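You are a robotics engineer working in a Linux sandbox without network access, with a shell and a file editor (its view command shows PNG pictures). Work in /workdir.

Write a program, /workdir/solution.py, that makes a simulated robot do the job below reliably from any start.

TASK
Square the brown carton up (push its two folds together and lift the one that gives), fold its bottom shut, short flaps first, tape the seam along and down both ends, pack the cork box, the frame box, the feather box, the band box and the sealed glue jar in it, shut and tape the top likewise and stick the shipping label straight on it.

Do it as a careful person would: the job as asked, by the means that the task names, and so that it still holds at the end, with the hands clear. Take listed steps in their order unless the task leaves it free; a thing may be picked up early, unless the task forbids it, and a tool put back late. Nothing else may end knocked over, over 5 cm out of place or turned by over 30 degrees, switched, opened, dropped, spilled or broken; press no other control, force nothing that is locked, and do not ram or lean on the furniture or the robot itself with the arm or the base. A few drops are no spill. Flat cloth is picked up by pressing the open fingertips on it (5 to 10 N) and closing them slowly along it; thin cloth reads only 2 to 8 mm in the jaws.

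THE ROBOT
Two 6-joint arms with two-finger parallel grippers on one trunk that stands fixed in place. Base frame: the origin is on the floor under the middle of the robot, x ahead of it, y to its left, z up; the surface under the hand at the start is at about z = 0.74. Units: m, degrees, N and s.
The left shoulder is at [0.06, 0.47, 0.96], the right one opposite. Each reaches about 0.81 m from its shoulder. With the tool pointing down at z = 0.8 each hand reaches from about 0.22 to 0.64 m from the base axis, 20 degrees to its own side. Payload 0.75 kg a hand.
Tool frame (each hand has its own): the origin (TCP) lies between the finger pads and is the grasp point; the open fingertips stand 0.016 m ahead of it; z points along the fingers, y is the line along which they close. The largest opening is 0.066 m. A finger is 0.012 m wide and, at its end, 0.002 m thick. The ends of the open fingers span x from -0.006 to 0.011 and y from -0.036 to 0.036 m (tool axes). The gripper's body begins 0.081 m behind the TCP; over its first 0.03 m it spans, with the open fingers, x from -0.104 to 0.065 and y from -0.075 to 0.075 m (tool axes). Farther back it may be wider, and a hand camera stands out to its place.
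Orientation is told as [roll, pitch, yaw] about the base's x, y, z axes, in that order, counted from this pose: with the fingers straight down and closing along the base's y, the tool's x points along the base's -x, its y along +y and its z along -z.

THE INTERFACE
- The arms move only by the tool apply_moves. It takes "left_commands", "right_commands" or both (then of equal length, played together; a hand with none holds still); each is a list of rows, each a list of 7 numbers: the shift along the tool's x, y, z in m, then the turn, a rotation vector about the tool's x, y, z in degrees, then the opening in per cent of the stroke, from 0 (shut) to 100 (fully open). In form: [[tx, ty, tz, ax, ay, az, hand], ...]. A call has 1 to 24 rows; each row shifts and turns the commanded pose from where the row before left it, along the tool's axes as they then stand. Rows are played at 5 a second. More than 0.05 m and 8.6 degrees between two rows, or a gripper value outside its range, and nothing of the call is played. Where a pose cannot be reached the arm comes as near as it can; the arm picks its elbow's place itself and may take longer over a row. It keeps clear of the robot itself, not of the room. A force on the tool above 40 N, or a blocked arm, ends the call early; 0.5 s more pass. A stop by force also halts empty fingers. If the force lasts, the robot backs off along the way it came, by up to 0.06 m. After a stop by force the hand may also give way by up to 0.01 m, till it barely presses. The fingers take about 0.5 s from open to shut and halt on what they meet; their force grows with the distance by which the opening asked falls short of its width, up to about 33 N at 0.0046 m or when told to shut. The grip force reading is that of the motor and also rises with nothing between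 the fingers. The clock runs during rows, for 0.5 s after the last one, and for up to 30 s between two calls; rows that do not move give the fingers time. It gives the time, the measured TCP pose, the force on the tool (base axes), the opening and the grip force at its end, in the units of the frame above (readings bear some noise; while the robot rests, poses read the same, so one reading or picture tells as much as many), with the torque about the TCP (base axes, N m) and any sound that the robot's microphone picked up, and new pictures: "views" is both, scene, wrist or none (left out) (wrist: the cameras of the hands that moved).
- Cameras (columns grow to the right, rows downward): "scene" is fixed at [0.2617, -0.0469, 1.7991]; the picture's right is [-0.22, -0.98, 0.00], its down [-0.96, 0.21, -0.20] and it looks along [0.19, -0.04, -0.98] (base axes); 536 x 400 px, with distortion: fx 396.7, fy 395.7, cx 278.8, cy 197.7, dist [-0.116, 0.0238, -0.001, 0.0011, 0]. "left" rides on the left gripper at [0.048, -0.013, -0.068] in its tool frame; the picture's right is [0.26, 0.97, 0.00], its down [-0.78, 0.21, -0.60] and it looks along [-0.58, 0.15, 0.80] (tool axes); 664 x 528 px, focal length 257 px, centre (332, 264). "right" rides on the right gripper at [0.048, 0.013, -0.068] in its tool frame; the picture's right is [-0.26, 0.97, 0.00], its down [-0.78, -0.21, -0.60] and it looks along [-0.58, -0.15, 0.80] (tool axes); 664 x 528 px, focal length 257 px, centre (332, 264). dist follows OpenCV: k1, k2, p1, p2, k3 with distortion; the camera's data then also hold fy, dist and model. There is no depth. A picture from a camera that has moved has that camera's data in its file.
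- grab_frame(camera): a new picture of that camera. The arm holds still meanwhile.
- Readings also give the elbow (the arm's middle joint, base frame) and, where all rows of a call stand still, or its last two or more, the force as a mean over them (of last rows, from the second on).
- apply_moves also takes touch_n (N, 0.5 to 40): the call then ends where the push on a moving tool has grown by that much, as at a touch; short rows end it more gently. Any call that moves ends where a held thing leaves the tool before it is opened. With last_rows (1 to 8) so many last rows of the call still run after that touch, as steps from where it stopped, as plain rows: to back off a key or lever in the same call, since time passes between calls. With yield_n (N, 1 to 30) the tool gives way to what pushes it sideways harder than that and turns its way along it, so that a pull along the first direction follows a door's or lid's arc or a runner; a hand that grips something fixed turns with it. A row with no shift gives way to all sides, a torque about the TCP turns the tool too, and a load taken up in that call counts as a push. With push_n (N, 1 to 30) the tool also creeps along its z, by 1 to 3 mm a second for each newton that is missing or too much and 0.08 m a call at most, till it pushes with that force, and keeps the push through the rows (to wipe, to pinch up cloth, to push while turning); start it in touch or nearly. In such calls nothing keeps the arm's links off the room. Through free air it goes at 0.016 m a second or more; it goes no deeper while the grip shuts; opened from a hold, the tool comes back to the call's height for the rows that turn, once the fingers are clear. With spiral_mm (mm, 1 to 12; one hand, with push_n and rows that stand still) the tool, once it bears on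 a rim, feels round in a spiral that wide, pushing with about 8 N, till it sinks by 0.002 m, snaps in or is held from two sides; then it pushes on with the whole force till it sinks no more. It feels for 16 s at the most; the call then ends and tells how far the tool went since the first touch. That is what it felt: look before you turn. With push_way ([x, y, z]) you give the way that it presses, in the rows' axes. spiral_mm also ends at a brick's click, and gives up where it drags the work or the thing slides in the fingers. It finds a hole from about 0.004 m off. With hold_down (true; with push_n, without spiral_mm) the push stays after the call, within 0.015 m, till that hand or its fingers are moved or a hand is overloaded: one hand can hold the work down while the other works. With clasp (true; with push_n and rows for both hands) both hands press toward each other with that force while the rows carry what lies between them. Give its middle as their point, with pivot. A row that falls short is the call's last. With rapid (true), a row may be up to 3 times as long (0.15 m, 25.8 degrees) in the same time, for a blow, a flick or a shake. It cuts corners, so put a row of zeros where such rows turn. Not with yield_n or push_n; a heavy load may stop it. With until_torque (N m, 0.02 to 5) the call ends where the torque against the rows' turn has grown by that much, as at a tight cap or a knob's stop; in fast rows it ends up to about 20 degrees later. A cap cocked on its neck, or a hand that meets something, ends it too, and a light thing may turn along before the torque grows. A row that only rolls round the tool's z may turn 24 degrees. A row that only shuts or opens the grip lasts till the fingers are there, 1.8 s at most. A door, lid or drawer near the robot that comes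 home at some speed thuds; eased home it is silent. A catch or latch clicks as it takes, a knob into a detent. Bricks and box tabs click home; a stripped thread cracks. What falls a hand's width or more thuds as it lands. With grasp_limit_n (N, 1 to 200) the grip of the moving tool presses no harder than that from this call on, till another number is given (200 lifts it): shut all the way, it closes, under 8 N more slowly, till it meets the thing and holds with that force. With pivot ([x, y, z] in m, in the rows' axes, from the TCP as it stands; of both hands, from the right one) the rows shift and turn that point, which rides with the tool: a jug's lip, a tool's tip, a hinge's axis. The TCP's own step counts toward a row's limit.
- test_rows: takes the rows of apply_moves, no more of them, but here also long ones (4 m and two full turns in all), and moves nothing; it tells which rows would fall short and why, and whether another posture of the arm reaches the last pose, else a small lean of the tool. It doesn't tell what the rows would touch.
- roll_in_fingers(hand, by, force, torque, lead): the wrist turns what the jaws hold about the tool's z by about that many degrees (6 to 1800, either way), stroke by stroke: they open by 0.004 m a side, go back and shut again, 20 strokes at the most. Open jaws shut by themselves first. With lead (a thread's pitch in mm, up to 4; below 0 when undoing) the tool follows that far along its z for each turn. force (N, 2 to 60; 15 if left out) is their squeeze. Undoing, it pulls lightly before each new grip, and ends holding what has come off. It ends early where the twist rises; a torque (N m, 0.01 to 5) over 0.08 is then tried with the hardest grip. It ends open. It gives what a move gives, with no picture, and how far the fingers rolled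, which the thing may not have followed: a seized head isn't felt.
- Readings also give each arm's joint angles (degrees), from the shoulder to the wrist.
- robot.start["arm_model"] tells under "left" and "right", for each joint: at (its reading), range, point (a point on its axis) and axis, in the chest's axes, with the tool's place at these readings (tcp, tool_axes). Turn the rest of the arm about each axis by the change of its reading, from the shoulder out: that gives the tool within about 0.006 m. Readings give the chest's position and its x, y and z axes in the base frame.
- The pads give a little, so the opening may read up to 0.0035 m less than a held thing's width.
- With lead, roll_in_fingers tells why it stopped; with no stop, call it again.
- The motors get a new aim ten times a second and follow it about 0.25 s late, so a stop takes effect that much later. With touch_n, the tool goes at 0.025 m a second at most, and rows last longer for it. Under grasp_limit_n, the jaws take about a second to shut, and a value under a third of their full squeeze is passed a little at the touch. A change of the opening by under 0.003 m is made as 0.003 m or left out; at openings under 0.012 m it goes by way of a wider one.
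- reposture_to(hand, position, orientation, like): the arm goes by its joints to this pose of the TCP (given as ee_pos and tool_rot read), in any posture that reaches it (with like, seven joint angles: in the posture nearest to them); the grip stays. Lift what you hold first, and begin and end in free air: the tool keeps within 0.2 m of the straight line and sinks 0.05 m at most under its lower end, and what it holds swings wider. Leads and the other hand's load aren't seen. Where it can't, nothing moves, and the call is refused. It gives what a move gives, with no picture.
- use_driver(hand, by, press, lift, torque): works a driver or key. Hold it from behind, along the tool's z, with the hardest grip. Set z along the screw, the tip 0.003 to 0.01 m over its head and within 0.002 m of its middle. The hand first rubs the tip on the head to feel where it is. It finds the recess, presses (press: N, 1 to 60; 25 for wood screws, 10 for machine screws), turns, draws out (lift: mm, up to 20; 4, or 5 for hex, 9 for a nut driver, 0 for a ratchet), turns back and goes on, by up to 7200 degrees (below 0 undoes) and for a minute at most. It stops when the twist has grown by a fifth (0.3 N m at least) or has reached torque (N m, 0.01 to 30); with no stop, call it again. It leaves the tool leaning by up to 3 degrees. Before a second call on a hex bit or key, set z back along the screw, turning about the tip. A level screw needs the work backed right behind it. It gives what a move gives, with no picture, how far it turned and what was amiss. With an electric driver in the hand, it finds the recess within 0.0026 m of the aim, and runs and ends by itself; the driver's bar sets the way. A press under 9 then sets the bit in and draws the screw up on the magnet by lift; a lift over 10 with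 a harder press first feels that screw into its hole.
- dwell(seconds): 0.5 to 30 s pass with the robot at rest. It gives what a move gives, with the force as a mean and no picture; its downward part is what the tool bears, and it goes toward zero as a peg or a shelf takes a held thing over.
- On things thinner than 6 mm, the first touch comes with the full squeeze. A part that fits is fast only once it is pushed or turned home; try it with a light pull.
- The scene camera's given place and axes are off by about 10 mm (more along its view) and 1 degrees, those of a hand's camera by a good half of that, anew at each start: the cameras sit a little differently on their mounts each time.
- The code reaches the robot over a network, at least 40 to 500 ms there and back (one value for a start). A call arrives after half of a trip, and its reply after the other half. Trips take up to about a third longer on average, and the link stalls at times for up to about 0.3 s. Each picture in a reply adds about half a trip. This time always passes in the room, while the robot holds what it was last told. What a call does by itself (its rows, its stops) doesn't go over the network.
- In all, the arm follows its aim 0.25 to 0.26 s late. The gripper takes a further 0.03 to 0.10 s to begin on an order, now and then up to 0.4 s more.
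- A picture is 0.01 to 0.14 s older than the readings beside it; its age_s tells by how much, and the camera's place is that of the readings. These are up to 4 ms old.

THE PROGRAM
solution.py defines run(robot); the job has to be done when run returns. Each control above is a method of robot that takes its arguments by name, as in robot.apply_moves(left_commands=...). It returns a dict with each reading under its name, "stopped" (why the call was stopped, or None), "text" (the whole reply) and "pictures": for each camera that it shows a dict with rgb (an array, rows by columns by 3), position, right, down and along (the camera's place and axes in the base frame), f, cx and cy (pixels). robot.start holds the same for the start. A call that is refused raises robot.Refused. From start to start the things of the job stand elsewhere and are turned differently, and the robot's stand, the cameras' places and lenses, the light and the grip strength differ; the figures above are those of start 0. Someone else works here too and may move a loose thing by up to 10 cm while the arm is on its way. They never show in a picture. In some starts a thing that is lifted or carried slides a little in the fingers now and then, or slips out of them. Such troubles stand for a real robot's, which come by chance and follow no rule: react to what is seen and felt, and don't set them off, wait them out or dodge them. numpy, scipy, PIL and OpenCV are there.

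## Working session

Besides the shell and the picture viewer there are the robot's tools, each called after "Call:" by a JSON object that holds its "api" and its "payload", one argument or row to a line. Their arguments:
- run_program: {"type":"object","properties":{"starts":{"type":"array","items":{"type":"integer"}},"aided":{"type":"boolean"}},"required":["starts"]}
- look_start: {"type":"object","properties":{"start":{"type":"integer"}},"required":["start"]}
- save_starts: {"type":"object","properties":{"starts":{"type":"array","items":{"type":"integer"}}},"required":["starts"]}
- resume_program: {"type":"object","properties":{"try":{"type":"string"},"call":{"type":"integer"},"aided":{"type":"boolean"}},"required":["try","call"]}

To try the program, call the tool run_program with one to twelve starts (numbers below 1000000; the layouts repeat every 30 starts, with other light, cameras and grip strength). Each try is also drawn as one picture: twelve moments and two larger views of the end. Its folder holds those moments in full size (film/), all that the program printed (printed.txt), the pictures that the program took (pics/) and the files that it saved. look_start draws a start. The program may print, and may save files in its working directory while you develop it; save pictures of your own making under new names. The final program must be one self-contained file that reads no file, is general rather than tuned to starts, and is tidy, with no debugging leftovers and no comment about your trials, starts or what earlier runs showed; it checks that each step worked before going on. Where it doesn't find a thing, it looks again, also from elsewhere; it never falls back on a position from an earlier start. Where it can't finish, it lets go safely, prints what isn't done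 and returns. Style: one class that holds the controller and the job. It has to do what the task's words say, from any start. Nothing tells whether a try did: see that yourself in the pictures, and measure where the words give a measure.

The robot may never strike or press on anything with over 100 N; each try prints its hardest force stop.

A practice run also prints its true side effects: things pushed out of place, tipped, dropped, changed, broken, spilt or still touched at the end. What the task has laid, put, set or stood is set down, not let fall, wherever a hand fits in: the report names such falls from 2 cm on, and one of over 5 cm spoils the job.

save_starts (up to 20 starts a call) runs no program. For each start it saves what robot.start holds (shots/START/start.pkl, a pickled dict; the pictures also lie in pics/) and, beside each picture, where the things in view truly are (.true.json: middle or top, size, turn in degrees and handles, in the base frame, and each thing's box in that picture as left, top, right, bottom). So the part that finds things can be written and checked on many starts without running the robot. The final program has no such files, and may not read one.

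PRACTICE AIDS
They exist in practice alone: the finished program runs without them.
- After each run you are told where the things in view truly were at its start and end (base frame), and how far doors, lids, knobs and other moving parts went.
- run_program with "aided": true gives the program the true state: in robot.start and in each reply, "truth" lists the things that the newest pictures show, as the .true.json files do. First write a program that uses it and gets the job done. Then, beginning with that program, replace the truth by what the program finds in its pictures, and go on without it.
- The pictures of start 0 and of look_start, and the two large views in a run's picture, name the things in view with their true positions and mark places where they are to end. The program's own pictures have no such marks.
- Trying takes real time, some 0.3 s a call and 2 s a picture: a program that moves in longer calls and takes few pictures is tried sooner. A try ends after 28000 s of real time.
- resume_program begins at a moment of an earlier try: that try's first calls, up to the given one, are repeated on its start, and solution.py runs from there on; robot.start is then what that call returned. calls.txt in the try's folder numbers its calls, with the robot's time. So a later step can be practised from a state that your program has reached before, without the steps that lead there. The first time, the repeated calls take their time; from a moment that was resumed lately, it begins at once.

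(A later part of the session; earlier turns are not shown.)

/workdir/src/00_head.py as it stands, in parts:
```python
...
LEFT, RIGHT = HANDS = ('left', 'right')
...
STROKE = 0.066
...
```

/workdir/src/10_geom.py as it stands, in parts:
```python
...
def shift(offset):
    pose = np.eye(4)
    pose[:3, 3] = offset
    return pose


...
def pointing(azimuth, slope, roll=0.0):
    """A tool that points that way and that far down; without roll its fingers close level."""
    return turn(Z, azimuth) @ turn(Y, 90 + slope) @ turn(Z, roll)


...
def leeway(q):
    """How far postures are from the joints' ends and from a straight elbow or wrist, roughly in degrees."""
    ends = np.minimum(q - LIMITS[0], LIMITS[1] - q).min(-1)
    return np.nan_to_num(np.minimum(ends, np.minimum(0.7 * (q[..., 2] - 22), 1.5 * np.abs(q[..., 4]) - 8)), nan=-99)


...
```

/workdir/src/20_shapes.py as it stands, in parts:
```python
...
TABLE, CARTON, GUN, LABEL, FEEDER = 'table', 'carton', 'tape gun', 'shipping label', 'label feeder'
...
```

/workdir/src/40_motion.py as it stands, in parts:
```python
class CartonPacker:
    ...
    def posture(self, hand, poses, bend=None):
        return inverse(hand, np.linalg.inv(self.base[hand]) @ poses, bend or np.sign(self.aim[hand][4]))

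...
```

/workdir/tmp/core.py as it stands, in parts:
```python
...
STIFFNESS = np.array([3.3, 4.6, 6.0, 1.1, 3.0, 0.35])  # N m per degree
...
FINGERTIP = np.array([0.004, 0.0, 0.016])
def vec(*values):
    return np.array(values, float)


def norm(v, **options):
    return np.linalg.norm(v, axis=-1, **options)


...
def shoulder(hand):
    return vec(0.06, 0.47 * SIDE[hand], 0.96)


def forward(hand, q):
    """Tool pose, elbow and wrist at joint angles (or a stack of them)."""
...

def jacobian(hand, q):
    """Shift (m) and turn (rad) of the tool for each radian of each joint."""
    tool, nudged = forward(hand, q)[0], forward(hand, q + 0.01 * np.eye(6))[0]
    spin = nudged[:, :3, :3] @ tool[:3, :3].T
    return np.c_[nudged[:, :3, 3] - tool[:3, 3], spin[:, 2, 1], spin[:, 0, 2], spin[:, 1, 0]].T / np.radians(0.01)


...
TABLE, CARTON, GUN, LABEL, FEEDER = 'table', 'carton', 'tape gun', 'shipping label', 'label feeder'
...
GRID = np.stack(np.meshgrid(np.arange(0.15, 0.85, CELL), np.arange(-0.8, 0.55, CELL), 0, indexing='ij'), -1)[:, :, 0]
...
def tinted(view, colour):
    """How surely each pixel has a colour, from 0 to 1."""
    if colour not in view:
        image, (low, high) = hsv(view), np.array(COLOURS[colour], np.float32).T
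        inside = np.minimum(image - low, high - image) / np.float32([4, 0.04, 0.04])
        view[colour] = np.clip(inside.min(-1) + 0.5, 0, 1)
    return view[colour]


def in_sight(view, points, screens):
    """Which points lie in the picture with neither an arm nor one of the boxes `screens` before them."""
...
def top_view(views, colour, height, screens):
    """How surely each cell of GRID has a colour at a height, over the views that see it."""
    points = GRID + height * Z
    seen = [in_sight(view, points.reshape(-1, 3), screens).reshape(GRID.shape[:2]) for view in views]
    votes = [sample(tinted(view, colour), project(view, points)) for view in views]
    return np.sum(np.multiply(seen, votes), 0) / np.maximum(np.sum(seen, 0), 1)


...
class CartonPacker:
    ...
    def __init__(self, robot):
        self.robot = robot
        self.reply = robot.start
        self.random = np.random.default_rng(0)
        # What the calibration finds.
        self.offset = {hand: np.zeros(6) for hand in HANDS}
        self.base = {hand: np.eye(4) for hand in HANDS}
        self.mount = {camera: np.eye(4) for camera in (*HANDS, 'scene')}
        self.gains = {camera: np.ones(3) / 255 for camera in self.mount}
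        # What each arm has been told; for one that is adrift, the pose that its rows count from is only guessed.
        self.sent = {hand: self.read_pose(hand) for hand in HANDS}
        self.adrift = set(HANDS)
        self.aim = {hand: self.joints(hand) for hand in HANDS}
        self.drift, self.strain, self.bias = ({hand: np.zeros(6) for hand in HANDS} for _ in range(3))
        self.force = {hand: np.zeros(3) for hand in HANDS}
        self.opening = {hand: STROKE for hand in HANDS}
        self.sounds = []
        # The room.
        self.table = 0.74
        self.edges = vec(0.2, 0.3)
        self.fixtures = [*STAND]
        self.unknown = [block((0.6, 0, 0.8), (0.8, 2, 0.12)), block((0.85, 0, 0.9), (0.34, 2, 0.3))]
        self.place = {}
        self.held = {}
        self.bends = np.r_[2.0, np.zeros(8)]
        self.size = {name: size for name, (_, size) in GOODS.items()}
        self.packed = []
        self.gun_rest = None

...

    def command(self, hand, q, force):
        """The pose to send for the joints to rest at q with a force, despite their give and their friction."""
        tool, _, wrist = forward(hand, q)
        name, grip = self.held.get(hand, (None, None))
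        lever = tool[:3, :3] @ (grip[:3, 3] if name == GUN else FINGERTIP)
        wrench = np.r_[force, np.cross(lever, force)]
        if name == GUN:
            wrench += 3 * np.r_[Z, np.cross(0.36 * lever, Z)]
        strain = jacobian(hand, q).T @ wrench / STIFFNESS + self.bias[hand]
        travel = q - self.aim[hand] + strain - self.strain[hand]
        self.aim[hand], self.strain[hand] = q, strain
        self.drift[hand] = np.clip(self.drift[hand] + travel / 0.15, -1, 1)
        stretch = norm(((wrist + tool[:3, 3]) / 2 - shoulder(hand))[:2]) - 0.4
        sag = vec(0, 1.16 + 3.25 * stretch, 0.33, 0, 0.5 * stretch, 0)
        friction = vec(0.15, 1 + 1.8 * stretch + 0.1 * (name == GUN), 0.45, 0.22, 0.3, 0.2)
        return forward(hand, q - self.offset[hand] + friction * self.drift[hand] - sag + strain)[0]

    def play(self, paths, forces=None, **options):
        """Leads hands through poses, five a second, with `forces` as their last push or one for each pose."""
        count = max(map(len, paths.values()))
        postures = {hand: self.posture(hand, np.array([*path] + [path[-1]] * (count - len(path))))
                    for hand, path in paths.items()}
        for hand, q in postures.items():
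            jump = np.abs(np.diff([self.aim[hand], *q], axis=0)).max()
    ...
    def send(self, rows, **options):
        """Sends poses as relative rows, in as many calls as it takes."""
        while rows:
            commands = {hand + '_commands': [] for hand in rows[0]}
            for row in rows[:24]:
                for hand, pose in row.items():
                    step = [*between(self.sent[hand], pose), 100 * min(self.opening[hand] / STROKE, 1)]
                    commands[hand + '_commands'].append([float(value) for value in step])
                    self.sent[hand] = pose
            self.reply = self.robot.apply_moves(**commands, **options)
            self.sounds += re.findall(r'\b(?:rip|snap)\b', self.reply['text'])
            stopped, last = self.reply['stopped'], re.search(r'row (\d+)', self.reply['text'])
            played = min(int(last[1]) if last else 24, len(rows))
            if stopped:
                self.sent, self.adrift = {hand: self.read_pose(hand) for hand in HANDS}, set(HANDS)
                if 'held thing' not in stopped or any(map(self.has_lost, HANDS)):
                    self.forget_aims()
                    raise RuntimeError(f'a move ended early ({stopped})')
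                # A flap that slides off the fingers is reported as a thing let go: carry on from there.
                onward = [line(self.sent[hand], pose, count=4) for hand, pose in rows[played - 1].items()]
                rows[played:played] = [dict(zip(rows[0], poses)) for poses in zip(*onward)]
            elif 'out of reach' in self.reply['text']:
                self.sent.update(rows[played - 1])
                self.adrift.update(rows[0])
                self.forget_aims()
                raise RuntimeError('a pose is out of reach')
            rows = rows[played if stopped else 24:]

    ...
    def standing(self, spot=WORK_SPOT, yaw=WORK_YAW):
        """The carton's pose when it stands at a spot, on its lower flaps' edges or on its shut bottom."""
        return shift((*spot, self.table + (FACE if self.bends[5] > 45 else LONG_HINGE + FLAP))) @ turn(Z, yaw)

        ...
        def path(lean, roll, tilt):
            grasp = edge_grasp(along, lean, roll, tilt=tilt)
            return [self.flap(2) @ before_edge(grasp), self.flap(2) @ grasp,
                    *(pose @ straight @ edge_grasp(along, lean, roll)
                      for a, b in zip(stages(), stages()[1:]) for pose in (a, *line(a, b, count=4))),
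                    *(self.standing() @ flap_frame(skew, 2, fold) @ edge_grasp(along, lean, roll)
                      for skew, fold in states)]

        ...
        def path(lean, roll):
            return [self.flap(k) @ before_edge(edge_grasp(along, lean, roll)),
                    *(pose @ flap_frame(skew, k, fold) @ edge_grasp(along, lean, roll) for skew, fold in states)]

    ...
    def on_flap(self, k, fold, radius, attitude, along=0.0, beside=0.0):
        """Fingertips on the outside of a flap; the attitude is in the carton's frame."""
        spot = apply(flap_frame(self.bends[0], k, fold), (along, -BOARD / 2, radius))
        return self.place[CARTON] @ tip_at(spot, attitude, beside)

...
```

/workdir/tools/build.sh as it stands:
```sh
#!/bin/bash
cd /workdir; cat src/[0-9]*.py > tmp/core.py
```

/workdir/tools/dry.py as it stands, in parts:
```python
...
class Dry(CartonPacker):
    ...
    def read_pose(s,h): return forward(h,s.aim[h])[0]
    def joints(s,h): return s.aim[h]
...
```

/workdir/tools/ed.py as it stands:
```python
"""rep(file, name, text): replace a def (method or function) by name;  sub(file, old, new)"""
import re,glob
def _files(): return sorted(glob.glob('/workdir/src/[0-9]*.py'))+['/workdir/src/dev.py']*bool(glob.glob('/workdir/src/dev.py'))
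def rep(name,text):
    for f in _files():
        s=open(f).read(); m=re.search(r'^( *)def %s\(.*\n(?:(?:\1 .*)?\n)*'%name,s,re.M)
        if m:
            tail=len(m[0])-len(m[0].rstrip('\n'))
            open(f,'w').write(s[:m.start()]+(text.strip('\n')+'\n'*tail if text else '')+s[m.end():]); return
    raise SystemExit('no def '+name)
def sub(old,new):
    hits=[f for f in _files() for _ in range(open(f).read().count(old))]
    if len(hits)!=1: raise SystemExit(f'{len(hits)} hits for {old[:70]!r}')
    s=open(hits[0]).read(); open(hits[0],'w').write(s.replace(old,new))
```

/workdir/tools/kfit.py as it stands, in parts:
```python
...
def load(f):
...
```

```bash
cd /workdir && for s in 11 37 9; do echo == $s; sed 's/ *$//' runs/097_start$s/printed.txt | awk '/^STEP 11/{f=1} /^STEP 13/{f=0} f' | cut -c1-200 | head -48; done
```

```text
== 11
STEP 11 fold the short top flaps call 637 17:11:21 cpu 80 pics 220
  638 see carto sh0.81 x1 d3 at 381,-190,797/-81 nz90 err 1,0,-1/0.3 sq 89(92) fb90 rb90 lb90 ft-29 bt-28
  640 see carto sh0.83 x1 d2 at 381,-189,797/-81 nz90 err 2,1,-2/0.6 sq 89(91) bb90 rb90 lb90 bt-28 ft-29
  648 see carto sh0.78 x1 d6 at 389,-136,797/-38 nz90 err 1,1,-2/0.3 sq 89(92) bb90 rb90 bt-27 ft-29
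  651 see carto sh0.70 x1 d0 at 389,-136,797/-38 nz90 err 1,0,-2/0.3 sq 89(92) bb90 rb90 bt-27 ft-29
  657 see carto sh0.71 x1 d2 at 389,-136,797/-38 nz90 err 1,-1,-2/0.1 sq 89(91) bb90 rb90 bt-26 ft-29
  658 short at 390,-137,797/-38 nz90 err -0,0,-2/-0.0 sq 89(91) lb90 bb90 bt-26 lt29 l e-7,1,-0 F-8,12,0 r e1,-2,-1 F-2,-4,1
  NOTE 661 stopped in row 3 (left hand): the held thing left the tool; the commanded pose is now the measured one
  NOTE 663 stopped in row 3 (left hand): the held thing left the tool; the commanded pose is now the measured one
  665 pinch at 395,-137,797/-41 nz90 err -5,-0,-2/2.2 sq 89(91) lb90 bb90 fb90 lt123 bt-26 l e0,-5,20 F-1,0,1 r e1,-1,-0 F-0,-1,0
  669 fold 76 at 395,-137,797/-40 nz90 err 1,-0,-1/0.4 sq 89(92) lb90 bb90 bt-26 lt75 ft-29 l e1,0,20 F-1,2,-4 r e4,-0,8 F-1,1,-5
  674 see carto sh0.80 x1 d1 at 395,-137,797/-41 nz90 err 1,-1,-1/0.2 sq 89(92) fb90 lb90 ft-29 lt75 bt-26
  679 see carto sh0.79 x1 d1 at 395,-138,797/-40 nz90 err 1,-0,-1/-0.0 sq 89(92) lb90 bb90 rb90 ft-28 lt75 bt-26
  680 short at 390,-138,797/-42 nz90 err 6,0,-1/1.4 sq 89(92) rb90 lb90 bb90 ft-29 rt21 lt75 bt-26 l e-2,-1,-1 F-2,2,3 r e7,-8,6 F14,2,1
  NOTE 683 stopped in row 3 (right hand): the held thing left the tool; the commanded pose is now the measured one
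  NOTE 685 stopped in row 3 (right hand): the held thing left the tool; the commanded pose is now the measured one
  687 pinch at 387,-139,797/-42 nz90 err 9,1,-2/1.9 sq 89(92) rb90 bb90 lb90 rt145 ft-30 lt75 bt-26 l e-3,-2,-2 F-1,-0,1 r e-2,6,8 F-8,-1,-1
  691 fold 89 at 387,-139,797/-42 nz90 err 0,-0,-1/0.3 sq 89(92) rb90 fb90 ft-29 rt88 bt-26 lt75 l e1,-1,16 F-2,-0,-4 r e0,1,12 F-1,0,-5
  696 see carto sh0.76 x1 d1 at 387,-138,797/-42 nz90 err 1,-0,-2/0.1 sq 89(92) bb90 rb90 bt-26 rt88 lt75 ft-29
  702 see carto sh0.86 x1 d2 at 387,-139,797/-42 nz90 err 0,-1,-2/-0.2 sq 89(92) bb90 rb90 bt-25 rt88 lt75 ft-29
  703 short at 387,-139,797/-42 nz90 err 0,-1,-2/-0.1 sq 89(92) lb90 bb90 rb90 bt-25 lt75 rt88 l e-0,1,-1 F-6,13,-2 r e-1,0,-1 F-2,1,2
  NOTE 706 stopped in row 3 (left hand): the held thing left the tool; the commanded pose is now the measured one
  NOTE 708 stopped in row 3 (left hand): the held thing left the tool; the commanded pose is now the measured one
  710 pinch at 390,-142,797/-42 nz90 err -3,3,-2/0.2 sq 89(92) lb90 bb90 lt132 bt-26 rt88 ft-29 l e3,-4,17 F6,-9,-2 r e1,-3,-1 F-2,-1,-0
  714 fold 80 at 390,-142,797/-42 nz90 err 1,0,-1/0.1 sq 89(92) lb90 bb90 bt-26 lt78 rt88 ft-29 l e1,-0,17 F-1,1,-4 r e1,0,6 F1,1,-4
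STEP 12 shut and tape the top call 714 17:16:31 cpu 84 pics 247
  721 see carto sh0.86 x1 d1 at 391,-142,797/-42 nz90 err 1,0,-1/0.2 sq 89(91) bb90 rb90 lb90 bt-26 ft-29 rt88 lt78
  727 near at 426,-118,797/-42 nz90 err -35,-24,-1/-0.0 sq 88(91) bb90 lb90 rb90 ft3 bt38 lt82 rt88 l e32,21,2 F6,11,7 r e7,6,25 F-8,-6,26
  735 see carto sh0.17 x7 d61 at 424,-102,797/-33 nz90 err -0,0,-1/0.3 sq 88(92) lt91 bt28 ft12 rt88
  737 see tape  sh0.63 x1 d0 err 5,0,-0/-0
  740 see tape  sh0.74 x1 d0 err 5,0,-0/-0
  748 grip 0.70 [  4.  -0. -31.   0.   9.   0.] err 0,1,-5/-3 tilt99 l e-2,-1,-2 F0,-4,21 r e-0,-1,-4 F2,1,-0
  749 see carto sh0.60 x1 d0 at 424,-102,797/-33 nz90 err -0,1,-1/0.2 sq 88(92) lt91 bt27 ft6 rt88
  752 wall err -1,1,-6/1 tilt91 l e-2,-1,-2 F0,-4,22 r e1,1,1 F15,3,-3
  758 grip 0.71 [ 3. -2. 18.  0. -6. -0.] err -1,-1,-7/-25 tilt89 l e-1,-0,-2 F0,-2,21 r e-1,-1,-1 F11,5,-2
Mishap: the carton is not to be seen.
  760 MISHAP seal:1834 lay_tape:1758 see:2219 see:1070 at 422,-92,798/-28 nz89 err 2,-10,-3/-4.9 sq 88(92) lt92 bt27 ft6 rt88 l e-1,-0,-2 F0,-2,22 r e-1,-1,-1 F11,4,-2
  766 grip 0.86 [-2. -1. -7. -0.  3. -0.] err 5,1,-1/-0 tilt6 r e-1,-1,-2 F4,-1,-10
  772 see tape  sh0.65 x1 d4 err 5,0,-0/-1
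  775 see carto sh0.06 x7 d68 ?
  783 see tape  sh0.63 x1 d0 err 5,0,-0/-1
  786 see tape  sh0.71 x1 d0 err 5,0,-0/-1
  794 grip 0.54 [  3.   1. -31.   0.   9.   0.] err -0,1,-5/-5 tilt99 l e-1,3,-8 F2,-1,21 r e-3,-0,-2 F0,0,-8
  796 see carto sh0.71 x9 dinf at 438,-93,797/-41 nz90 err 1,0,-2/0.5 sq 88(92) lt102 ft9 bt24 rt87
  799 wall err -0,1,-5/1 tilt90 l e-1,3,-8 F4,-3,20 r e2,0,1 F14,2,-4
  805 grip 0.71 [ 5. -1. 22.  0. -7. -0.] err -1,-1,-7/-28 tilt88 l e-5,1,-9 F2,-4,19 r e-0,-0,1 F10,5,-1
  806 see carto sh0.66 x1 d16 at 425,-95,797/-46 nz90 err 1,1,-2/2.1 sq 88(92) lt102 ft12 bt24 rt87
  809 wall err -1,2,-7/20 tilt96 l e-5,1,-9 F1,-4,20 r e1,-0,1 F11,2,-4
== 37
STEP 11 fold the short top flaps call 579 17:07:54 cpu 81 pics 205
  580 see carto sh0.75 x1 d1 at 379,-187,797/-80 nz90 err 2,-0,-3/0.3 sq 88(92) fb90 lb90 rb90 ft-28 bt-29
  582 see carto sh0.82 x1 d1 at 379,-187,797/-80 nz90 err 1,0,-2/0.2 sq 88(92) bb90 rb90 bt-29 ft-28
  590 see carto sh0.71 x1 d4 at 390,-133,797/-38 nz90 err -0,-0,-1/-0.2 sq 88(92) bb90 rb90 bt-29 ft-28
  593 see carto sh0.76 x1 d1 at 390,-133,797/-38 nz90 err 0,-0,-1/-0.1 sq 88(92) bb90 rb90 bt-29 ft-28
  599 see carto sh0.81 x1 d1 at 391,-133,797/-38 nz90 err -0,-1,-2/-0.4 sq 88(93) bb90 rb90 bt-28
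  600 short at 392,-135,797/-38 nz90 err -2,1,-2/0.1 sq 88(93) lb90 bb90 bt-28 lt26 l e-7,-1,3 F-10,16,0 r e3,-2,-1 F-1,-3,1
  NOTE 604 stopped in row 3 (left hand): the held thing left the tool; the commanded pose is now the measured one
  606 pinch at 396,-136,797/-39 nz90 err -6,2,-1/1.5 sq 88(93) lb90 bb90 lt126 bt-28 l e3,-6,18 F7,-12,-0 r e4,-3,-1 F-0,-2,-0
  610 fold 82 at 396,-136,797/-39 nz90 err 1,0,-1/0.2 sq 88(92) lb90 bt-28 lt81 ft-28 l e1,-0,18 F-1,2,-5 r e3,-4,3 F2,2,-3
  615 see carto sh0.83 x1 d1 at 396,-136,797/-39 nz90 err 0,-0,-1/-0.0 sq 88(92) lb90 ft-28 lt81 bt-28
  620 see carto sh0.79 x1 d2 at 396,-136,797/-39 nz90 err 2,1,-1/-0.4 sq 88(93) lb90 bb90 ft-28 lt81 bt-28
  621 short at 392,-137,797/-40 nz90 err 6,2,-1/0.5 sq 88(93) rb90 lb90 ft-28 rt22 lt81 bt-28 l e-2,-2,-1 F-1,1,4 r e7,-7,4 F14,4,1
  NOTE 624 stopped in row 3 (right hand): the held thing left the tool; the commanded pose is now the measured one
  627 pinch at 390,-138,797/-40 nz90 err 7,3,-1/0.4 sq 88(93) rb90 bb90 rt141 ft-28 lt81 bt-28 l e-4,-3,-1 F-2,1,0 r e-0,6,9 F-7,-2,-0
  631 fold 86 at 391,-138,797/-40 nz90 err 0,0,-1/-0.0 sq 88(93) rb90 bb90 ft-28 rt84 bt-28 lt81 l e0,-1,16 F-1,1,-5 r e1,1,13 F-1,-0,-4
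STEP 12 shut and tape the top call 631 17:11:12 cpu 83 pics 225
  637 see carto sh0.85 x1 d1 at 391,-138,797/-40 nz90 err -0,-0,-2/-0.0 sq 88(92) bb90 rb90 bt-28 ft-28 rt84 lt81
  NOTE 641 stopped in row 23 (right hand): the force on the tool passed its limit at 40 N (the readings are from after the stop); the commanded pose is now the measured on
Mishap: a move ended early (stopped in row 23 (right hand): the force on the tool passed its limit at 40 N (the readings are from after the stop); the commanded pose is now the measured one).
  641 MISHAP seal:1829 fold_long_flaps:1674 play:615 send:634 at 424,-116,797/-38 nz90 err -33,-23,-2/-1.6 sq 89(92) bb90 lb90 ft2 bt30 lt83 rt86 l e0,0,0 F7,-5,2 r e0,0,0 F2,2,-2
  652 see carto sh0.08 x7 d27 ?
  656 see carto sh0.23 x7 d28 at 430,-108,797/-38 nz90 err 0,-0,-1/0.3 sq 89(91) rb90 bt11 rt84 lt81 ft-8
  658 see carto sh0.21 x7 d1 at 430,-108,797/-38 nz90 err 1,-0,-1/0.1 sq 89(91) rb90 bt11 rt84 lt81 ft-8
  665 see carto sh0.74 x1 d16 at 438,-97,797/-36 nz90 err 1,0,-2/0.2 sq 89(91) rb90 bt11 rt84 lt81 ft-8
  672 see carto sh0.74 x1 d14 at 444,-86,797/-34 nz90 err 0,-0,-2/-0.0 sq 89(91) rb90 bt11 rt84 lt81 ft-8
Mishap: the right hand does not get hold of the flap.
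  677 MISHAP seal:1829 fold_long_flaps:1661 shift_carton:1571 take_flap:1458 at 449,-79,797/-33 nz90 err -4,-8,-2/-1.0 sq 89(91) rb90 bt11 rt84 lt81 ft-8 r e-1,1,-2 F-1,1,-4
  680 see carto sh0.73 x1 d10 ?
  684 see carto sh0.70 x1 d1 at 449,-79,797/-33 nz90 err 0,-0,-2/0.3 sq 89(91) rb90 bt11 rt84 lt81 ft-8
  691 see carto sh0.73 x1 d8 at 453,-73,797/-31 nz90 err 0,-0,-2/0.2 sq 89(91) rb90 bt11 rt84 lt81 ft-8
  698 see carto sh0.75 x1 d10 at 456,-65,797/-30 nz90 err 1,-1,-2/0.2 sq 89(91) rb90 bt11 rt84 lt80 ft-8
  705 see carto sh0.76 x1 d11 at 461,-57,797/-28 nz90 err 0,-0,-2/0.1 sq 89(91) rb90 bt11 rt84 lt80 ft-8
Mishap: the right hand does not get hold of the flap.
  710 MISHAP seal:1829 fold_long_flaps:1661 shift_carton:1571 take_flap:1458 at 465,-48,797/-26 nz90 err -4,-9,-2/-1.5 sq 89(91) rb90 bt11 rt83 lt80 ft-8 r e-0,1,-2 F0,2,-5
  713 see carto sh0.79 x1 d12 ?
  717 see carto sh0.74 x1 d0 at 465,-48,797/-26 nz90 err 0,0,-2/0.1 sq 89(91) rb90 bt11 rt83 lt80 ft-8
  724 see carto sh0.81 x1 d18 at 470,-35,797/-22 nz90 err 0,-0,-2/0.3 sq 89(91) rb90 bt11 rt83 lt80 ft-8
  731 see carto sh0.78 x1 d20 at 474,-20,797/-19 nz90 err 1,0,-2/0.3 sq 89(91) rb90 bt11 rt83 lt80 ft-8
  738 see carto sh0.81 x1 d22 at 478,-3,797/-13 nz90 err 1,0,-2/0.3 sq 89(91) rb90 bt11 rt83 lt80 ft-8
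Mishap: the right hand does not get hold of the flap.
  738 MISHAP seal:1829 fold_long_flaps:1661 shift_carton:1571 take_flap:1458 at 478,-3,797/-13 nz90 err 1,0,-2/0.3 sq 89(91) rb90 bt11 rt83 lt80 ft-8 r e1,-1,0 F11,7,1
ERR 740 RuntimeError('the right hand does not get hold of the flap') ['attempt:2119', 'seal:1829', 'fold_long_flaps:1661', 'shift_carton:1571', 'take_flap:1458']
END 17:15:26 cpu 91 pics 258

== 9
STEP 11 fold the short top flaps call 595 17:09:11 cpu 79 pics 210
  596 see carto sh0.72 x1 d1 at 380,-188,791/-81 nz90 err -0,-0,0/-0.6 sq 88(92) fb90 rb90 ft-26 bt-30
  598 see carto sh0.79 x1 d1 at 380,-187,791/-81 nz90 err 0,1,-0/-0.5 sq 88(92) bb90 bt-30 ft-26
  606 see carto sh0.80 x1 d3 at 391,-134,791/-37 nz90 err -0,1,-1/-0.2 sq 88(92) bb90 rb90 bt-29 ft-26
  609 see carto sh0.77 x1 d1 at 391,-133,791/-37 nz90 err 0,1,-2/-0.2 sq 88(92) bb90 rb90 bt-29 ft-26
  615 see carto sh0.79 x1 d2 at 391,-133,791/-37 nz90 err -0,-1,-1/0.3 sq 88(92) bb90 rb90 bt-29
  616 short at 391,-134,791/-38 nz90 err -1,0,-1/0.7 sq 88(92) lb90 bb90 bt-29 lt31 l e-7,-3,-0 F-9,17,-0 r e2,-1,-0 F-4,-4,1
  NOTE 619 stopped in row 3 (left hand): the held thing left the tool; the commanded pose is now the measured one
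  622 pinch at 399,-133,792/-41 nz90 err -8,-1,-2/4.0 sq 88(92) lb90 bb90 fb90 lt134 bt-29 l e1,-5,15 F4,-8,-1 r e2,1,0 F1,0,1
  626 fold 82 at 399,-133,791/-41 nz90 err -1,1,1/-0.0 sq 88(93) lb90 bt-29 lt80 ft-26 l e2,0,18 F0,2,-4 r e1,3,4 F4,3,-3
  631 see carto sh0.78 x1 d1 at 399,-133,791/-41 nz90 err -0,-0,0/-0.4 sq 88(93) fb90 lb90 ft-26 lt80 bt-29
  636 see carto sh0.77 x1 d1 at 399,-133,791/-41 nz90 err -0,1,-0/-0.3 sq 88(93) fb90 lb90 ft-26 lt80 bt-29
  637 short at 394,-134,791/-42 nz90 err 4,1,-0/1.4 sq 88(93) fb90 rb90 lb90 ft-26 rt21 lt80 bt-29 l e-1,-1,-1 F1,-1,4 r e8,-8,4 F14,3,0
  NOTE 640 stopped in row 3 (right hand): the held thing left the tool; the commanded pose is now the measured one
  643 pinch at 391,-138,793/-43 nz89 err 7,5,-2/2.2 sq 88(93) rb90 fb90 bb90 rt145 ft-26 lt80 l e-3,-4,-1 F2,-2,3 r e-0,5,7 F-9,-4,-2
  647 fold 88 at 393,-136,791/-42 nz90 err -1,0,-0/-0.3 sq 88(93) rb90 fb90 ft-26 rt87 bt-29 lt80 l e0,-1,17 F-2,2,-4 r e1,1,11 F-1,0,-5
STEP 12 shut and tape the top call 647 17:12:40 cpu 82 pics 230
  653 see carto sh0.78 x1 d1 at 393,-136,791/-42 nz90 err -0,1,-1/-0.2 sq 88(93) bb90 rb90 bt-29 ft-26 rt87 lt80
  659 near at 397,-133,791/-43 nz90 err -5,-2,-1/0.5 sq 88(93) bb90 rb90 bt90 rt90 lt90 l e4,1,1 F-3,8,2 r e0,1,0 F0,3,7
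  667 see carto sh0.88 x1 d6 at 397,-133,791/-43 nz90 err -1,1,-0/-0.4 sq 88(91) lt90 bt90 ft90 rt90
  669 see tape  sh0.84 x1 d0 err 1,1,-0/-0
  672 see tape  sh0.77 x1 d0 err 1,1,-0/-0
  680 grip 0.54 [  0.  -3. -30.   0.  10.  -1.] err -1,1,-4/1 tilt99 l e-1,-2,3 F2,-6,23 r e1,-1,-3 F-8,-3,-6
  681 see carto sh0.83 x1 d0 at 397,-133,791/-43 nz90 err -1,1,-0/-0.2 sq 88(91) lt90 bt90 ft90 rt90
  684 wall err -2,1,-5/-0 tilt90 l e-1,-2,3 F2,-6,24 r e2,-2,1 F11,1,-4
  692 top err 1,1,-2/3 tilt89 l e-1,-2,3 F1,-7,20 r e1,-4,-1 F7,3,6
  699 edge at 397,-133,791/-43 nz90 err -1,1,-0/-0.2 sq 88(91) ft90 lt90 rt90 bt90 l e3,1,4 F6,-7,23 r e2,-2,-1 F-2,-7,8
  706 near err 2,0,1/1 tilt90 l e3,1,4 F6,-5,22 r e2,-1,-2 F-7,11,-1
  NOTE 708 heard: snap
  719 grip 0.85 [ 2. -3. -1.  0.  1. -1.] err 1,1,-0/0 tilt1 r e-2,0,-3 F2,-1,-2
  725 see tape  sh0.89 x1 d3 err 2,1,-0/-1
  730 tape [0.93 0.99 0.93] [93. 89. 90. 89. 90. 91. 90. 90. 90.] at 397,-132,791/-43 nz90 err -0,0,-0/-0.2 sq 88(93) rt90 lt90 bt90 ft90 l e-2,1,-2 F-0,2,2 r e-1,-1,1 F-10,-1,-2
```

```bash
cd /workdir && for n in 085 086 087 088 089 090 091 092 093 094 095 096 097; do for d in runs/${n}_*; do [ -f $d/printed.txt ] && x=$(sed 's/ *$//' $d/printed.txt | grep -E "^STEP (3|11) | fold [0-9]+ at" | sed -E 's/^STEP ([0-9]+).*/|/; s/.* fold ([0-9]+) at.*/\1/' | tr '\n' ' ') && [ -n "$x" ] && echo "${d#runs/} $x"; done; done | cut -c1-100 | head -70
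```

```text
085_start0 | 
088_start3 | 109 91 
088_start4 | 91 90 
088_start5 | 91 90 
088_start7 | 89 92 
088_start8 | 92 87 
091_start2 | 100 94 | 90 88 
091_start3 | 98 90 | 94 88 
091_start4 | 98 91 | 97 89 
091_start5 | 91 90 | 95 88 
091_start7 | 90 90 | 87 88 
091_start8 | 85 93 | 88 88 
097_start10 | 76 89 84 | 86 85 
097_start11 | 70 84 77 85 | 76 89 80 
097_start13 | 70 90 94 
097_start14 | 61 85 95 
097_start16 | 86 88 | 84 86 
097_start31 | 77 87 83 
097_start36 | 76 100 86 | 89 88 
097_start37 | 84 92 | 82 86 
097_start38 | 75 88 82 
097_start9 | 86 91 | 82 88 
```

```bash
cd /workdir && cat > tmp/e1.py <<'EOF'
import sys; sys.path.insert(0,'tools')
from ed import *
sub('''def jacobian(hand, q):''','''def slack(hand, q):
    """How far the joints sag past their aims under the arm's weight, and how far their friction holds them back."""
    tool, _, wrist = forward(hand, q)
    stretch = norm(((wrist + tool[:3, 3]) / 2 - shoulder(hand))[:2]) - 0.4
    return vec(0, 1.16 + 3.25 * stretch, 0.33, 0, 0.5 * stretch, 0), vec(0.15, 1 + 1.8 * stretch, 0.45, 0.22, 0.3, 0.2)


def jacobian(hand, q):''')
rep('command','''
    def command(self, hand, q, force):
        """The pose to send for the joints to rest at q with a force, despite their give and their friction."""
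        sag, friction = slack(hand, q)
        name, grip = self.held.get(hand, (None, None))
        lever = forward(hand, q)[0][:3, :3] @ (grip[:3, 3] if name == GUN else FINGERTIP)
        wrench = np.r_[force, np.cross(lever, force)]
        if name == GUN:
            wrench += 3 * np.r_[Z, np.cross(0.36 * lever, Z)]
            friction[1] += 0.1
        strain = jacobian(hand, q).T @ wrench / STIFFNESS + self.bias[hand]
        travel = q - self.aim[hand] + strain - self.strain[hand]
        self.aim[hand], self.strain[hand] = q, strain
        self.drift[hand] = np.clip(self.drift[hand] + travel / 0.15, -1, 1)
        return forward(hand, q - self.offset[hand] + friction * self.drift[hand] - sag + strain)[0]

    def guess_commands(self):
        """At the start and after a stop, the robot counts its rows from poses that keep the arms where they are."""
        for hand in HANDS:
            q = self.joints(hand) - self.offset[hand]
            self.sent[hand] = forward(hand, q - slack(hand, q)[0])[0]
        self.adrift = set(HANDS)
''')
sub('''        self.sent = {hand: self.read_pose(hand) for hand in HANDS}
        self.adrift = set(HANDS)
''','''        self.sent, self.adrift = {}, set()
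        self.guess_commands()
''')
sub('''                self.sent, self.adrift = {hand: self.read_pose(hand) for hand in HANDS}, set(HANDS)
''','''                self.guess_commands()
''')
sub('''        view[colour] = np.clip(inside.min(-1) + 0.5, 0, 1)
    return view[colour]''','''        view[colour] = np.uint8(255 * np.clip(inside.min(-1) + 0.5, 0, 1))
    return view[colour] / np.float32(255)''')
sub('''    seen = [in_sight(view, points.reshape(-1, 3), screens).reshape(GRID.shape[:2]) for view in views]
''','''    seen = [np.reshape([in_sight(view, strip, screens) for strip in points.reshape(10, -1, 3)], GRID.shape[:2])
            for view in views]
''')
EOF
python3 tmp/e1.py && tools/build.sh && python3 -c "
import sys; sys.path.insert(0,'tmp')
from core import *
print(GRID.shape, np.__version__, (np.uint8([1])/np.float32(255)).dtype)"; cat tools/dry.py; cat tools/ex.sh; sed -n 1,60p tools/vis.py
```

```text
(140, 270, 3) 2.3.5 float32
"""dry.py first_step last_step [layouts]: kinematic dry run with perfect perception"""
import os; os.environ['OMP_NUM_THREADS']=os.environ['OPENBLAS_NUM_THREADS']='1'
import sys,pickle,traceback,time,copy; sys.path.insert(0,'/workdir/tmp')
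import core
from core import *
np.set_printoptions(precision=3,suppress=True,linewidth=200)
VERB=int(os.environ.get('V',0))
class Dry(CartonPacker):
    def __init__(s,k):
        class R: start={}; reposture_to=dwell=lambda *a,**k:{}
        s.aim={h:inverse(h,shift((0.3,0.6*SIDE[h],1.05))@pointing(0,90),1) for h in HANDS}
        super().__init__(R()); s.__dict__.update(pickle.load(open('/workdir/tmp/layouts.pkl','rb'))[k]); s.unknown=[]; s.out=[]; s.calls=s.pics=0; s.g={}
    def read_pose(s,h): return forward(h,s.aim[h])[0]
    def joints(s,h): return s.aim[h]
    def gap(s,h): return s.g.get(h,.002) if s.opening[h]==0 else s.opening[h]
    def pick(s,h,n,g,w,*a,**k): s.g[h]=w; r=super().pick(h,n,g,w,*a,**k); del s.g[h]; s.pk=getattr(s,'pk','')+(n[:2] if h==LEFT else n[:2].upper()); return r
    def command(s,h,q,f): s.aim[h]=q; return np.eye(4)
    def send(s,rows,**k): s.sent={h:np.eye(4) for h in HANDS}; s.calls+=1+len(rows)//24
    def play(s,paths,*a,**k):
        st=[f for f in traceback.extract_stack() if f.name not in('play','go','go_by','touch','press','grip','trim','go_both')][-1]
        for h,p in paths.items():
            q=s.posture(h,np.array(p)); m=leeway(q).min()
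            if m<3: s.note(f'LEE {st.name}:{st.lineno} {h[0]} {m:.0f} {q[leeway(q).argmin()].round()}')
            elif st.name!='travel':
                r=s.gauge(h,None,[n for n in (*GOODS,GUN,LABEL,FEEDER) if n!=FEEDER and distance(s.goal(h)[None,:3,3],s.place[n]@s.body(n)).min()<.075]+s.packed,True)(q[::-3]).min(0); r[-3]+=.004
                if h in s.held or st.name=="fold_short_flap": r[-15:-2]+=1
                if r.min()<-.002: s.note(f'HIT {st.name}:{st.lineno} {h[0]} {r.min()*1e3:.0f} {r.argmin()-len(r)}')
        super().play(paths,*a,**k)
    def note(s,t):
        if re.match(r'HIT (fold_long_flaps:\d+ r -\d+ -8|(lay|rub)_label:\d+ r -\d -2$)',t) or 'HIT' in t and s.holds(LABEL): return
        if not any(o.split()[:2]==t.split()[:2] for o in s.out): s.out.append(t)
    def look(s,*c): s.pics+=len(c); return []
    def see(s,n,c='abc',*a,**k): s.pics+=len(c); return 0
    def fit(s,n,v,p,*a,**k): return 1,p,s.bends.copy()
    def review(s): s.pics+=1
    def check_grip(s,h,*c): s.pics+=1; return True
    def press_tape(s,f): s.press(RIGHT,f); return True
    def see_fold(s,k,v): return 90
    def reposture(s,h,q): s.aim[h]=q; s.adrift.discard(h)
    def taped_share(s,*a): return 1
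    def find(s,*a,**k): return True
    def trace(s,*a): pass
    def best(s,h,o,*a,**k):
        o=list(o)
        if VERB>1 and traceback.extract_stack()[-2].name==os.environ.get('FN'):
            room=s.gauge(h,k.get('opening'),k.get('skip',()),True); R=[]
            for x in o:
                q=s.posture(h,np.array(a[0](*x)),k.get('bend',1)); l=leeway(q); g=room(np.nan_to_num(q)); i,j=np.unravel_index(g.argmin(),g.shape)
                R.append((-min(l.min(),1e3*g.min())+99*(np.abs(np.diff(q,axis=0,prepend=q[:1])).max()>150),f'{x} lee {l.min():.0f}@{l.argmin()} {q[l.argmin()].round()} room {g.min()*1e3:.0f}@{i} box {j},{j-g.shape[1]}'))
            for r in sorted(R)[:int(os.environ.get('TOP',4))]: print(h,r[1])
        r=super().best(h,o,*a,**k)
        if VERB: s.out.append(str(r).replace(" ",""))
        return r
def one(k):
    P=Dry(k); t=time.time(); f=f'/workdir/tmp/dry/{k}_%d.pkl'
    try:
        if A>1: P.__dict__.update(pickle.load(open(f%A,'rb')))
        for i,(w,step) in list(enumerate(P.steps()))[A:B+1]:
            step(); pickle.dump({a:b for a,b in P.__dict__.items() if a not in('robot','out','pk')},open(f%(i+1),'wb'))
    except Exception as e: P.out.append(f'ERR {e!r} '+' '.join(f'{f.name}:{f.lineno}' for f in traceback.extract_tb(e.__traceback__)[1:]))
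    c=P.place[CARTON]; return f'{k} '+(f'{time.time()-t:.0f}s c{P.calls} p{P.pics} ({c[0,3]:.2f},{c[1,3]:.2f},{bearing(c[:3,0]):.0f}) '+getattr(P,'pk','')+' ')*bool(VERB)+' '.join(P.out)
if __name__=='__main__':
    import multiprocessing as mp; os.makedirs('/workdir/tmp/dry',exist_ok=True); A,B=map(int,sys.argv[1:3])
    for l in mp.Pool(2).imap(one,list(map(int,sys.argv[3:])) or range(30)): print(l[:int(os.environ.get('W',260))],end='\n' if len(l)>4 else '')
#!/bin/bash
# ex.sh run call file.py : resume at a call where a fit was made, run main(P) of the file
cd /workdir; tools/build.sh; cat tmp/core.py src/dev.py $3 > solution.py
python3 -c "
import pickle,zlib,sys
F=pickle.load(open('runs/$1/log.pkl','rb'))[1]; f=[f for f in F if f[0]<=$2][-1]; st=pickle.loads(f[6])
if f[1] in st['place'] and f[5][0]>.5: st['place'][f[1]]=f[5][1]; st['bends']=f[5][2]
print('STATE=',repr(zlib.compress(pickle.dumps((0,f[0],pickle.dumps(st)))))); print('resume at call',f[0],file=sys.stderr)" >> solution.py
python3 -m py_compile solution.py
import sys,pickle,time,os,glob; sys.path.insert(0,'/workdir/tmp')
from core import *
np.set_printoptions(precision=3,suppress=True,linewidth=200)
def overlay(P,v,names,crop=None,size=400,full=False):
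    S=3; im=cv2.resize(v['rgb'],None,fx=S,fy=S,interpolation=cv2.INTER_CUBIC); A=[]
    for n in names:
        parts={c:P.pose_of(n)@b for c,b in P.parts(n).items()}
        for c,b in parts.items():
            if not c: continue
            sm=edge_points(b,.005); scr=np.concatenate([P.obstacles([n]),*(x for k,x in parts.items() if k!=c)])
            if full: q=on_boxes(b,*sm[:2]); px=project(v,q[in_sight(v,q,np.concatenate([scr,b]))])
            else: i,px,nr=outline(v,b,sm,scr)
            A+=list(px)
            for p in px: cv2.circle(im,tuple(np.int32((p+.5)*S)),1,(0,255,255),-1)
    if crop and len(A):
        A=np.array(A); m=(A.min(0)+A.max(0))/2*S; r=np.ptp(A,axis=0).max()/2*S+30; k=size/2/r
        return cv2.warpAffine(cv2.GaussianBlur(im,(0,0),max(.01,.4/k-.3)),np.array([[k,0,size/2-k*m[0]],[0,k,size/2-k*m[1]]]),(size,size))
    return cv2.resize(im,(size,size) if crop else (size,size*4//5),interpolation=cv2.INTER_AREA)
def sheet(ims,cols):
    ims=ims+[0*ims[0]]*(-len(ims)%cols); cv2.imwrite('/workdir/tmp/a.png',np.vstack([np.hstack(ims[i:i+cols]) for i in range(0,len(ims),cols)])[...,::-1])
class Log:
    """a run's log: views (decoded, situated), fits, history"""
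    def __init__(s,run):
        s.d=glob.glob(f'/workdir/runs/{run}')[0]; s.V,s.F,s.H=pickle.load(open(s.d+'/log.pkl','rb'))
    def view(s,i): v=dict(s.V[i]); v['rgb']=cv2.imdecode(v['rgb'],1); return v
    def packer(s,n,k=-1):
        f=[f for f in s.F if f[0]<=n][k]; P=CartonPacker.__new__(CartonPacker); P.__dict__.update(pickle.loads(f[6])); P.reply=[h for h in s.H if h[0]<=n][-1][1]; return P,f
    def show(s,n,crop=True,size=400,full=False,k=-1):
        P,f=s.packer(n,k); P.place[f[1]]=f[5][1]; P.bends=f[5][2]; P.held={h:x for h,x in P.held.items() if x[0]!=f[1]}
        return [overlay(P,s.view(i),[f[1]],crop,size,full) for i in f[2]]
if __name__=='__main__':
    L=Log(sys.argv[1]); S=int(os.environ.get('S',360)); ims=[i for n in sys.argv[2:] for i in L.show(int(n),not os.environ.get('WIDE'),S,bool(os.environ.get('FULL')),int(os.environ.get('K',-1)))]; sheet(ims,min(len(ims),1500//S))
```

```bash
cd /workdir && for s in 13 31; do echo == $s; sed 's/ *$//' runs/097_start$s/printed.txt | awk '/^STEP 3/{f=1} /^STEP 5/{f=0} f' | cut -c1-180 | grep -v NOTE | tail -12; done; grep -n "^\(660\|661\|662\|663\|664\) " runs/097_start11/calls.txt | cut -c1-300
```

```text
== 13
  237 see carto sh0.84 x1 d2 at 401,-145,867/142 nz-90 err -0,0,-0/0.0 sq 87(87) bb-8
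Mishap: the left hand has no room to work.
  238 MISHAP seal:1829 fold_long_flaps:1663 best:769 at 401,-145,867/142 nz-90 err -0,0,-0/0.0 sq 87(87) bb-8
  241 see carto sh0.85 x1 d1 at 401,-145,867/142 nz-90 err -0,0,-1/-0.0 sq 87(87) bb-8
Mishap: the left hand has no room to work.
  242 MISHAP seal:1829 fold_long_flaps:1663 best:769 at 401,-145,867/142 nz-90 err -0,0,-1/-0.0 sq 87(87) bb-8
  245 see carto sh0.86 x1 d0 at 401,-145,867/142 nz-90 err -0,0,-1/-0.1 sq 87(87) bb-8
Mishap: the left hand has no room to work.
  246 MISHAP seal:1829 fold_long_flaps:1663 best:769 at 401,-145,867/142 nz-90 err -0,0,-1/-0.1 sq 87(87) bb-8
ERR 248 RuntimeError('the left hand has no room to work') ['attempt:2119', 'seal:1829', 'fold_long_flaps:1663', 'best:769']
END 16:48:21 cpu 82 pics 92

== 31
  294 see carto sh0.83 x1 d1 at 397,-146,870/141 nz-90 err -0,2,-0/-0.2 sq 87(87) bb-12
Mishap: the left hand has no room to work.
  295 MISHAP seal:1829 fold_long_flaps:1663 best:769 at 397,-146,870/141 nz-90 err -0,2,-0/-0.2 sq 87(87) bb-12
  298 see carto sh0.83 x1 d0 at 397,-146,870/141 nz-90 err -0,2,-1/-0.2 sq 87(87) bb-12
Mishap: the left hand has no room to work.
  299 MISHAP seal:1829 fold_long_flaps:1663 best:769 at 397,-146,870/141 nz-90 err -0,2,-1/-0.2 sq 87(87) bb-12
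  302 see carto sh0.80 x1 d0 at 397,-146,870/141 nz-90 err -0,2,-1/-0.2 sq 87(87) bb-12
Mishap: the left hand has no room to work.
  303 MISHAP seal:1829 fold_long_flaps:1663 best:769 at 397,-146,870/141 nz-90 err -0,2,-1/-0.2 sq 87(87) bb-12
ERR 305 RuntimeError('the left hand has no room to work') ['attempt:2119', 'seal:1829', 'fold_long_flaps:1663', 'best:769']
END 16:50:27 cpu 95 pics 115

660:660 1686.4 s apply_moves
661:661 1688.2 s apply_moves
662:662 1689.8 s apply_moves
663:663 1692.1 s apply_moves
664:664 1693.7 s apply_moves
```

```bash
cd /workdir && cat > tmp/t1.py <<'EOF'
import sys; sys.path.insert(0,'tools'); sys.argv=['',1,1]
from dry import *
for k in (13,14,1,8):
  P=Dry(k); P.__dict__.update(pickle.load(open(f'tmp/dry/{k}_4.pkl','rb')))
  base=P.standing()
  def left(fold, radius, along, side, outer=0,slope=57):
    return P.on_flap(0, fold, radius, pointing(180, slope, 90 - 90 * side), along, outer * side * STROKE / 2 * Y)
  for d in ((0,0),(.011,-.016),(.019,0),(0,-.019)):
    P.place[CARTON]=shift((*d,0))@base
    print(k,round(P.table,3),d,[int(max(leeway(P.posture(LEFT,left(*a[:3],s,*a[3:]),1)) for s in (1,-1))) for a in ((-12,.11,0),(-12,.1,.04),(-12,.05,0),(-12,.05,.01),(-12,.05,.02),(0,.03,0),(0,.03,.01),(0,.05,.055),(-5,.062,.055,1),(45,.062,.055,1),(90,.044,.055,1))])
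EOF
python3 tmp/t1.py
```

```text
13 0.74 (0, 0) [12, 24, 19, 20, 24, 21, 22, 32, 28, 24, 28]
13 0.74 (0.011, -0.016) [-2, 18, 12, 16, 20, 13, 17, 26, 24, 17, 22]
13 0.74 (0.019, 0) [6, 21, 16, 18, 20, 17, 20, 29, 25, 21, 25]
13 0.74 (0, -0.019) [1, 20, 13, 17, 21, 14, 18, 27, 24, 17, 22]
14 0.74 (0, 0) [12, 24, 19, 20, 24, 21, 22, 32, 28, 24, 28]
14 0.74 (0.011, -0.016) [-2, 18, 12, 16, 20, 13, 17, 26, 24, 17, 22]
14 0.74 (0.019, 0) [6, 21, 16, 18, 20, 17, 20, 29, 25, 21, 25]
14 0.74 (0, -0.019) [1, 20, 13, 17, 21, 14, 18, 27, 24, 17, 22]
1 0.74 (0, 0) [12, 24, 19, 20, 24, 21, 22, 32, 28, 24, 28]
1 0.74 (0.011, -0.016) [-2, 18, 12, 16, 20, 13, 17, 26, 24, 17, 22]
1 0.74 (0.019, 0) [6, 21, 16, 18, 20, 17, 20, 29, 25, 21, 25]
1 0.74 (0, -0.019) [1, 20, 13, 17, 21, 14, 18, 27, 24, 17, 22]
8 0.74 (0, 0) [12, 24, 19, 20, 24, 21, 22, 32, 28, 24, 28]
8 0.74 (0.011, -0.016) [-2, 18, 12, 16, 20, 13, 17, 26, 24, 17, 22]
8 0.74 (0.019, 0) [6, 21, 16, 18, 20, 17, 20, 29, 25, 21, 25]
8 0.74 (0, -0.019) [1, 20, 13, 17, 21, 14, 18, 27, 24, 17, 22]
```

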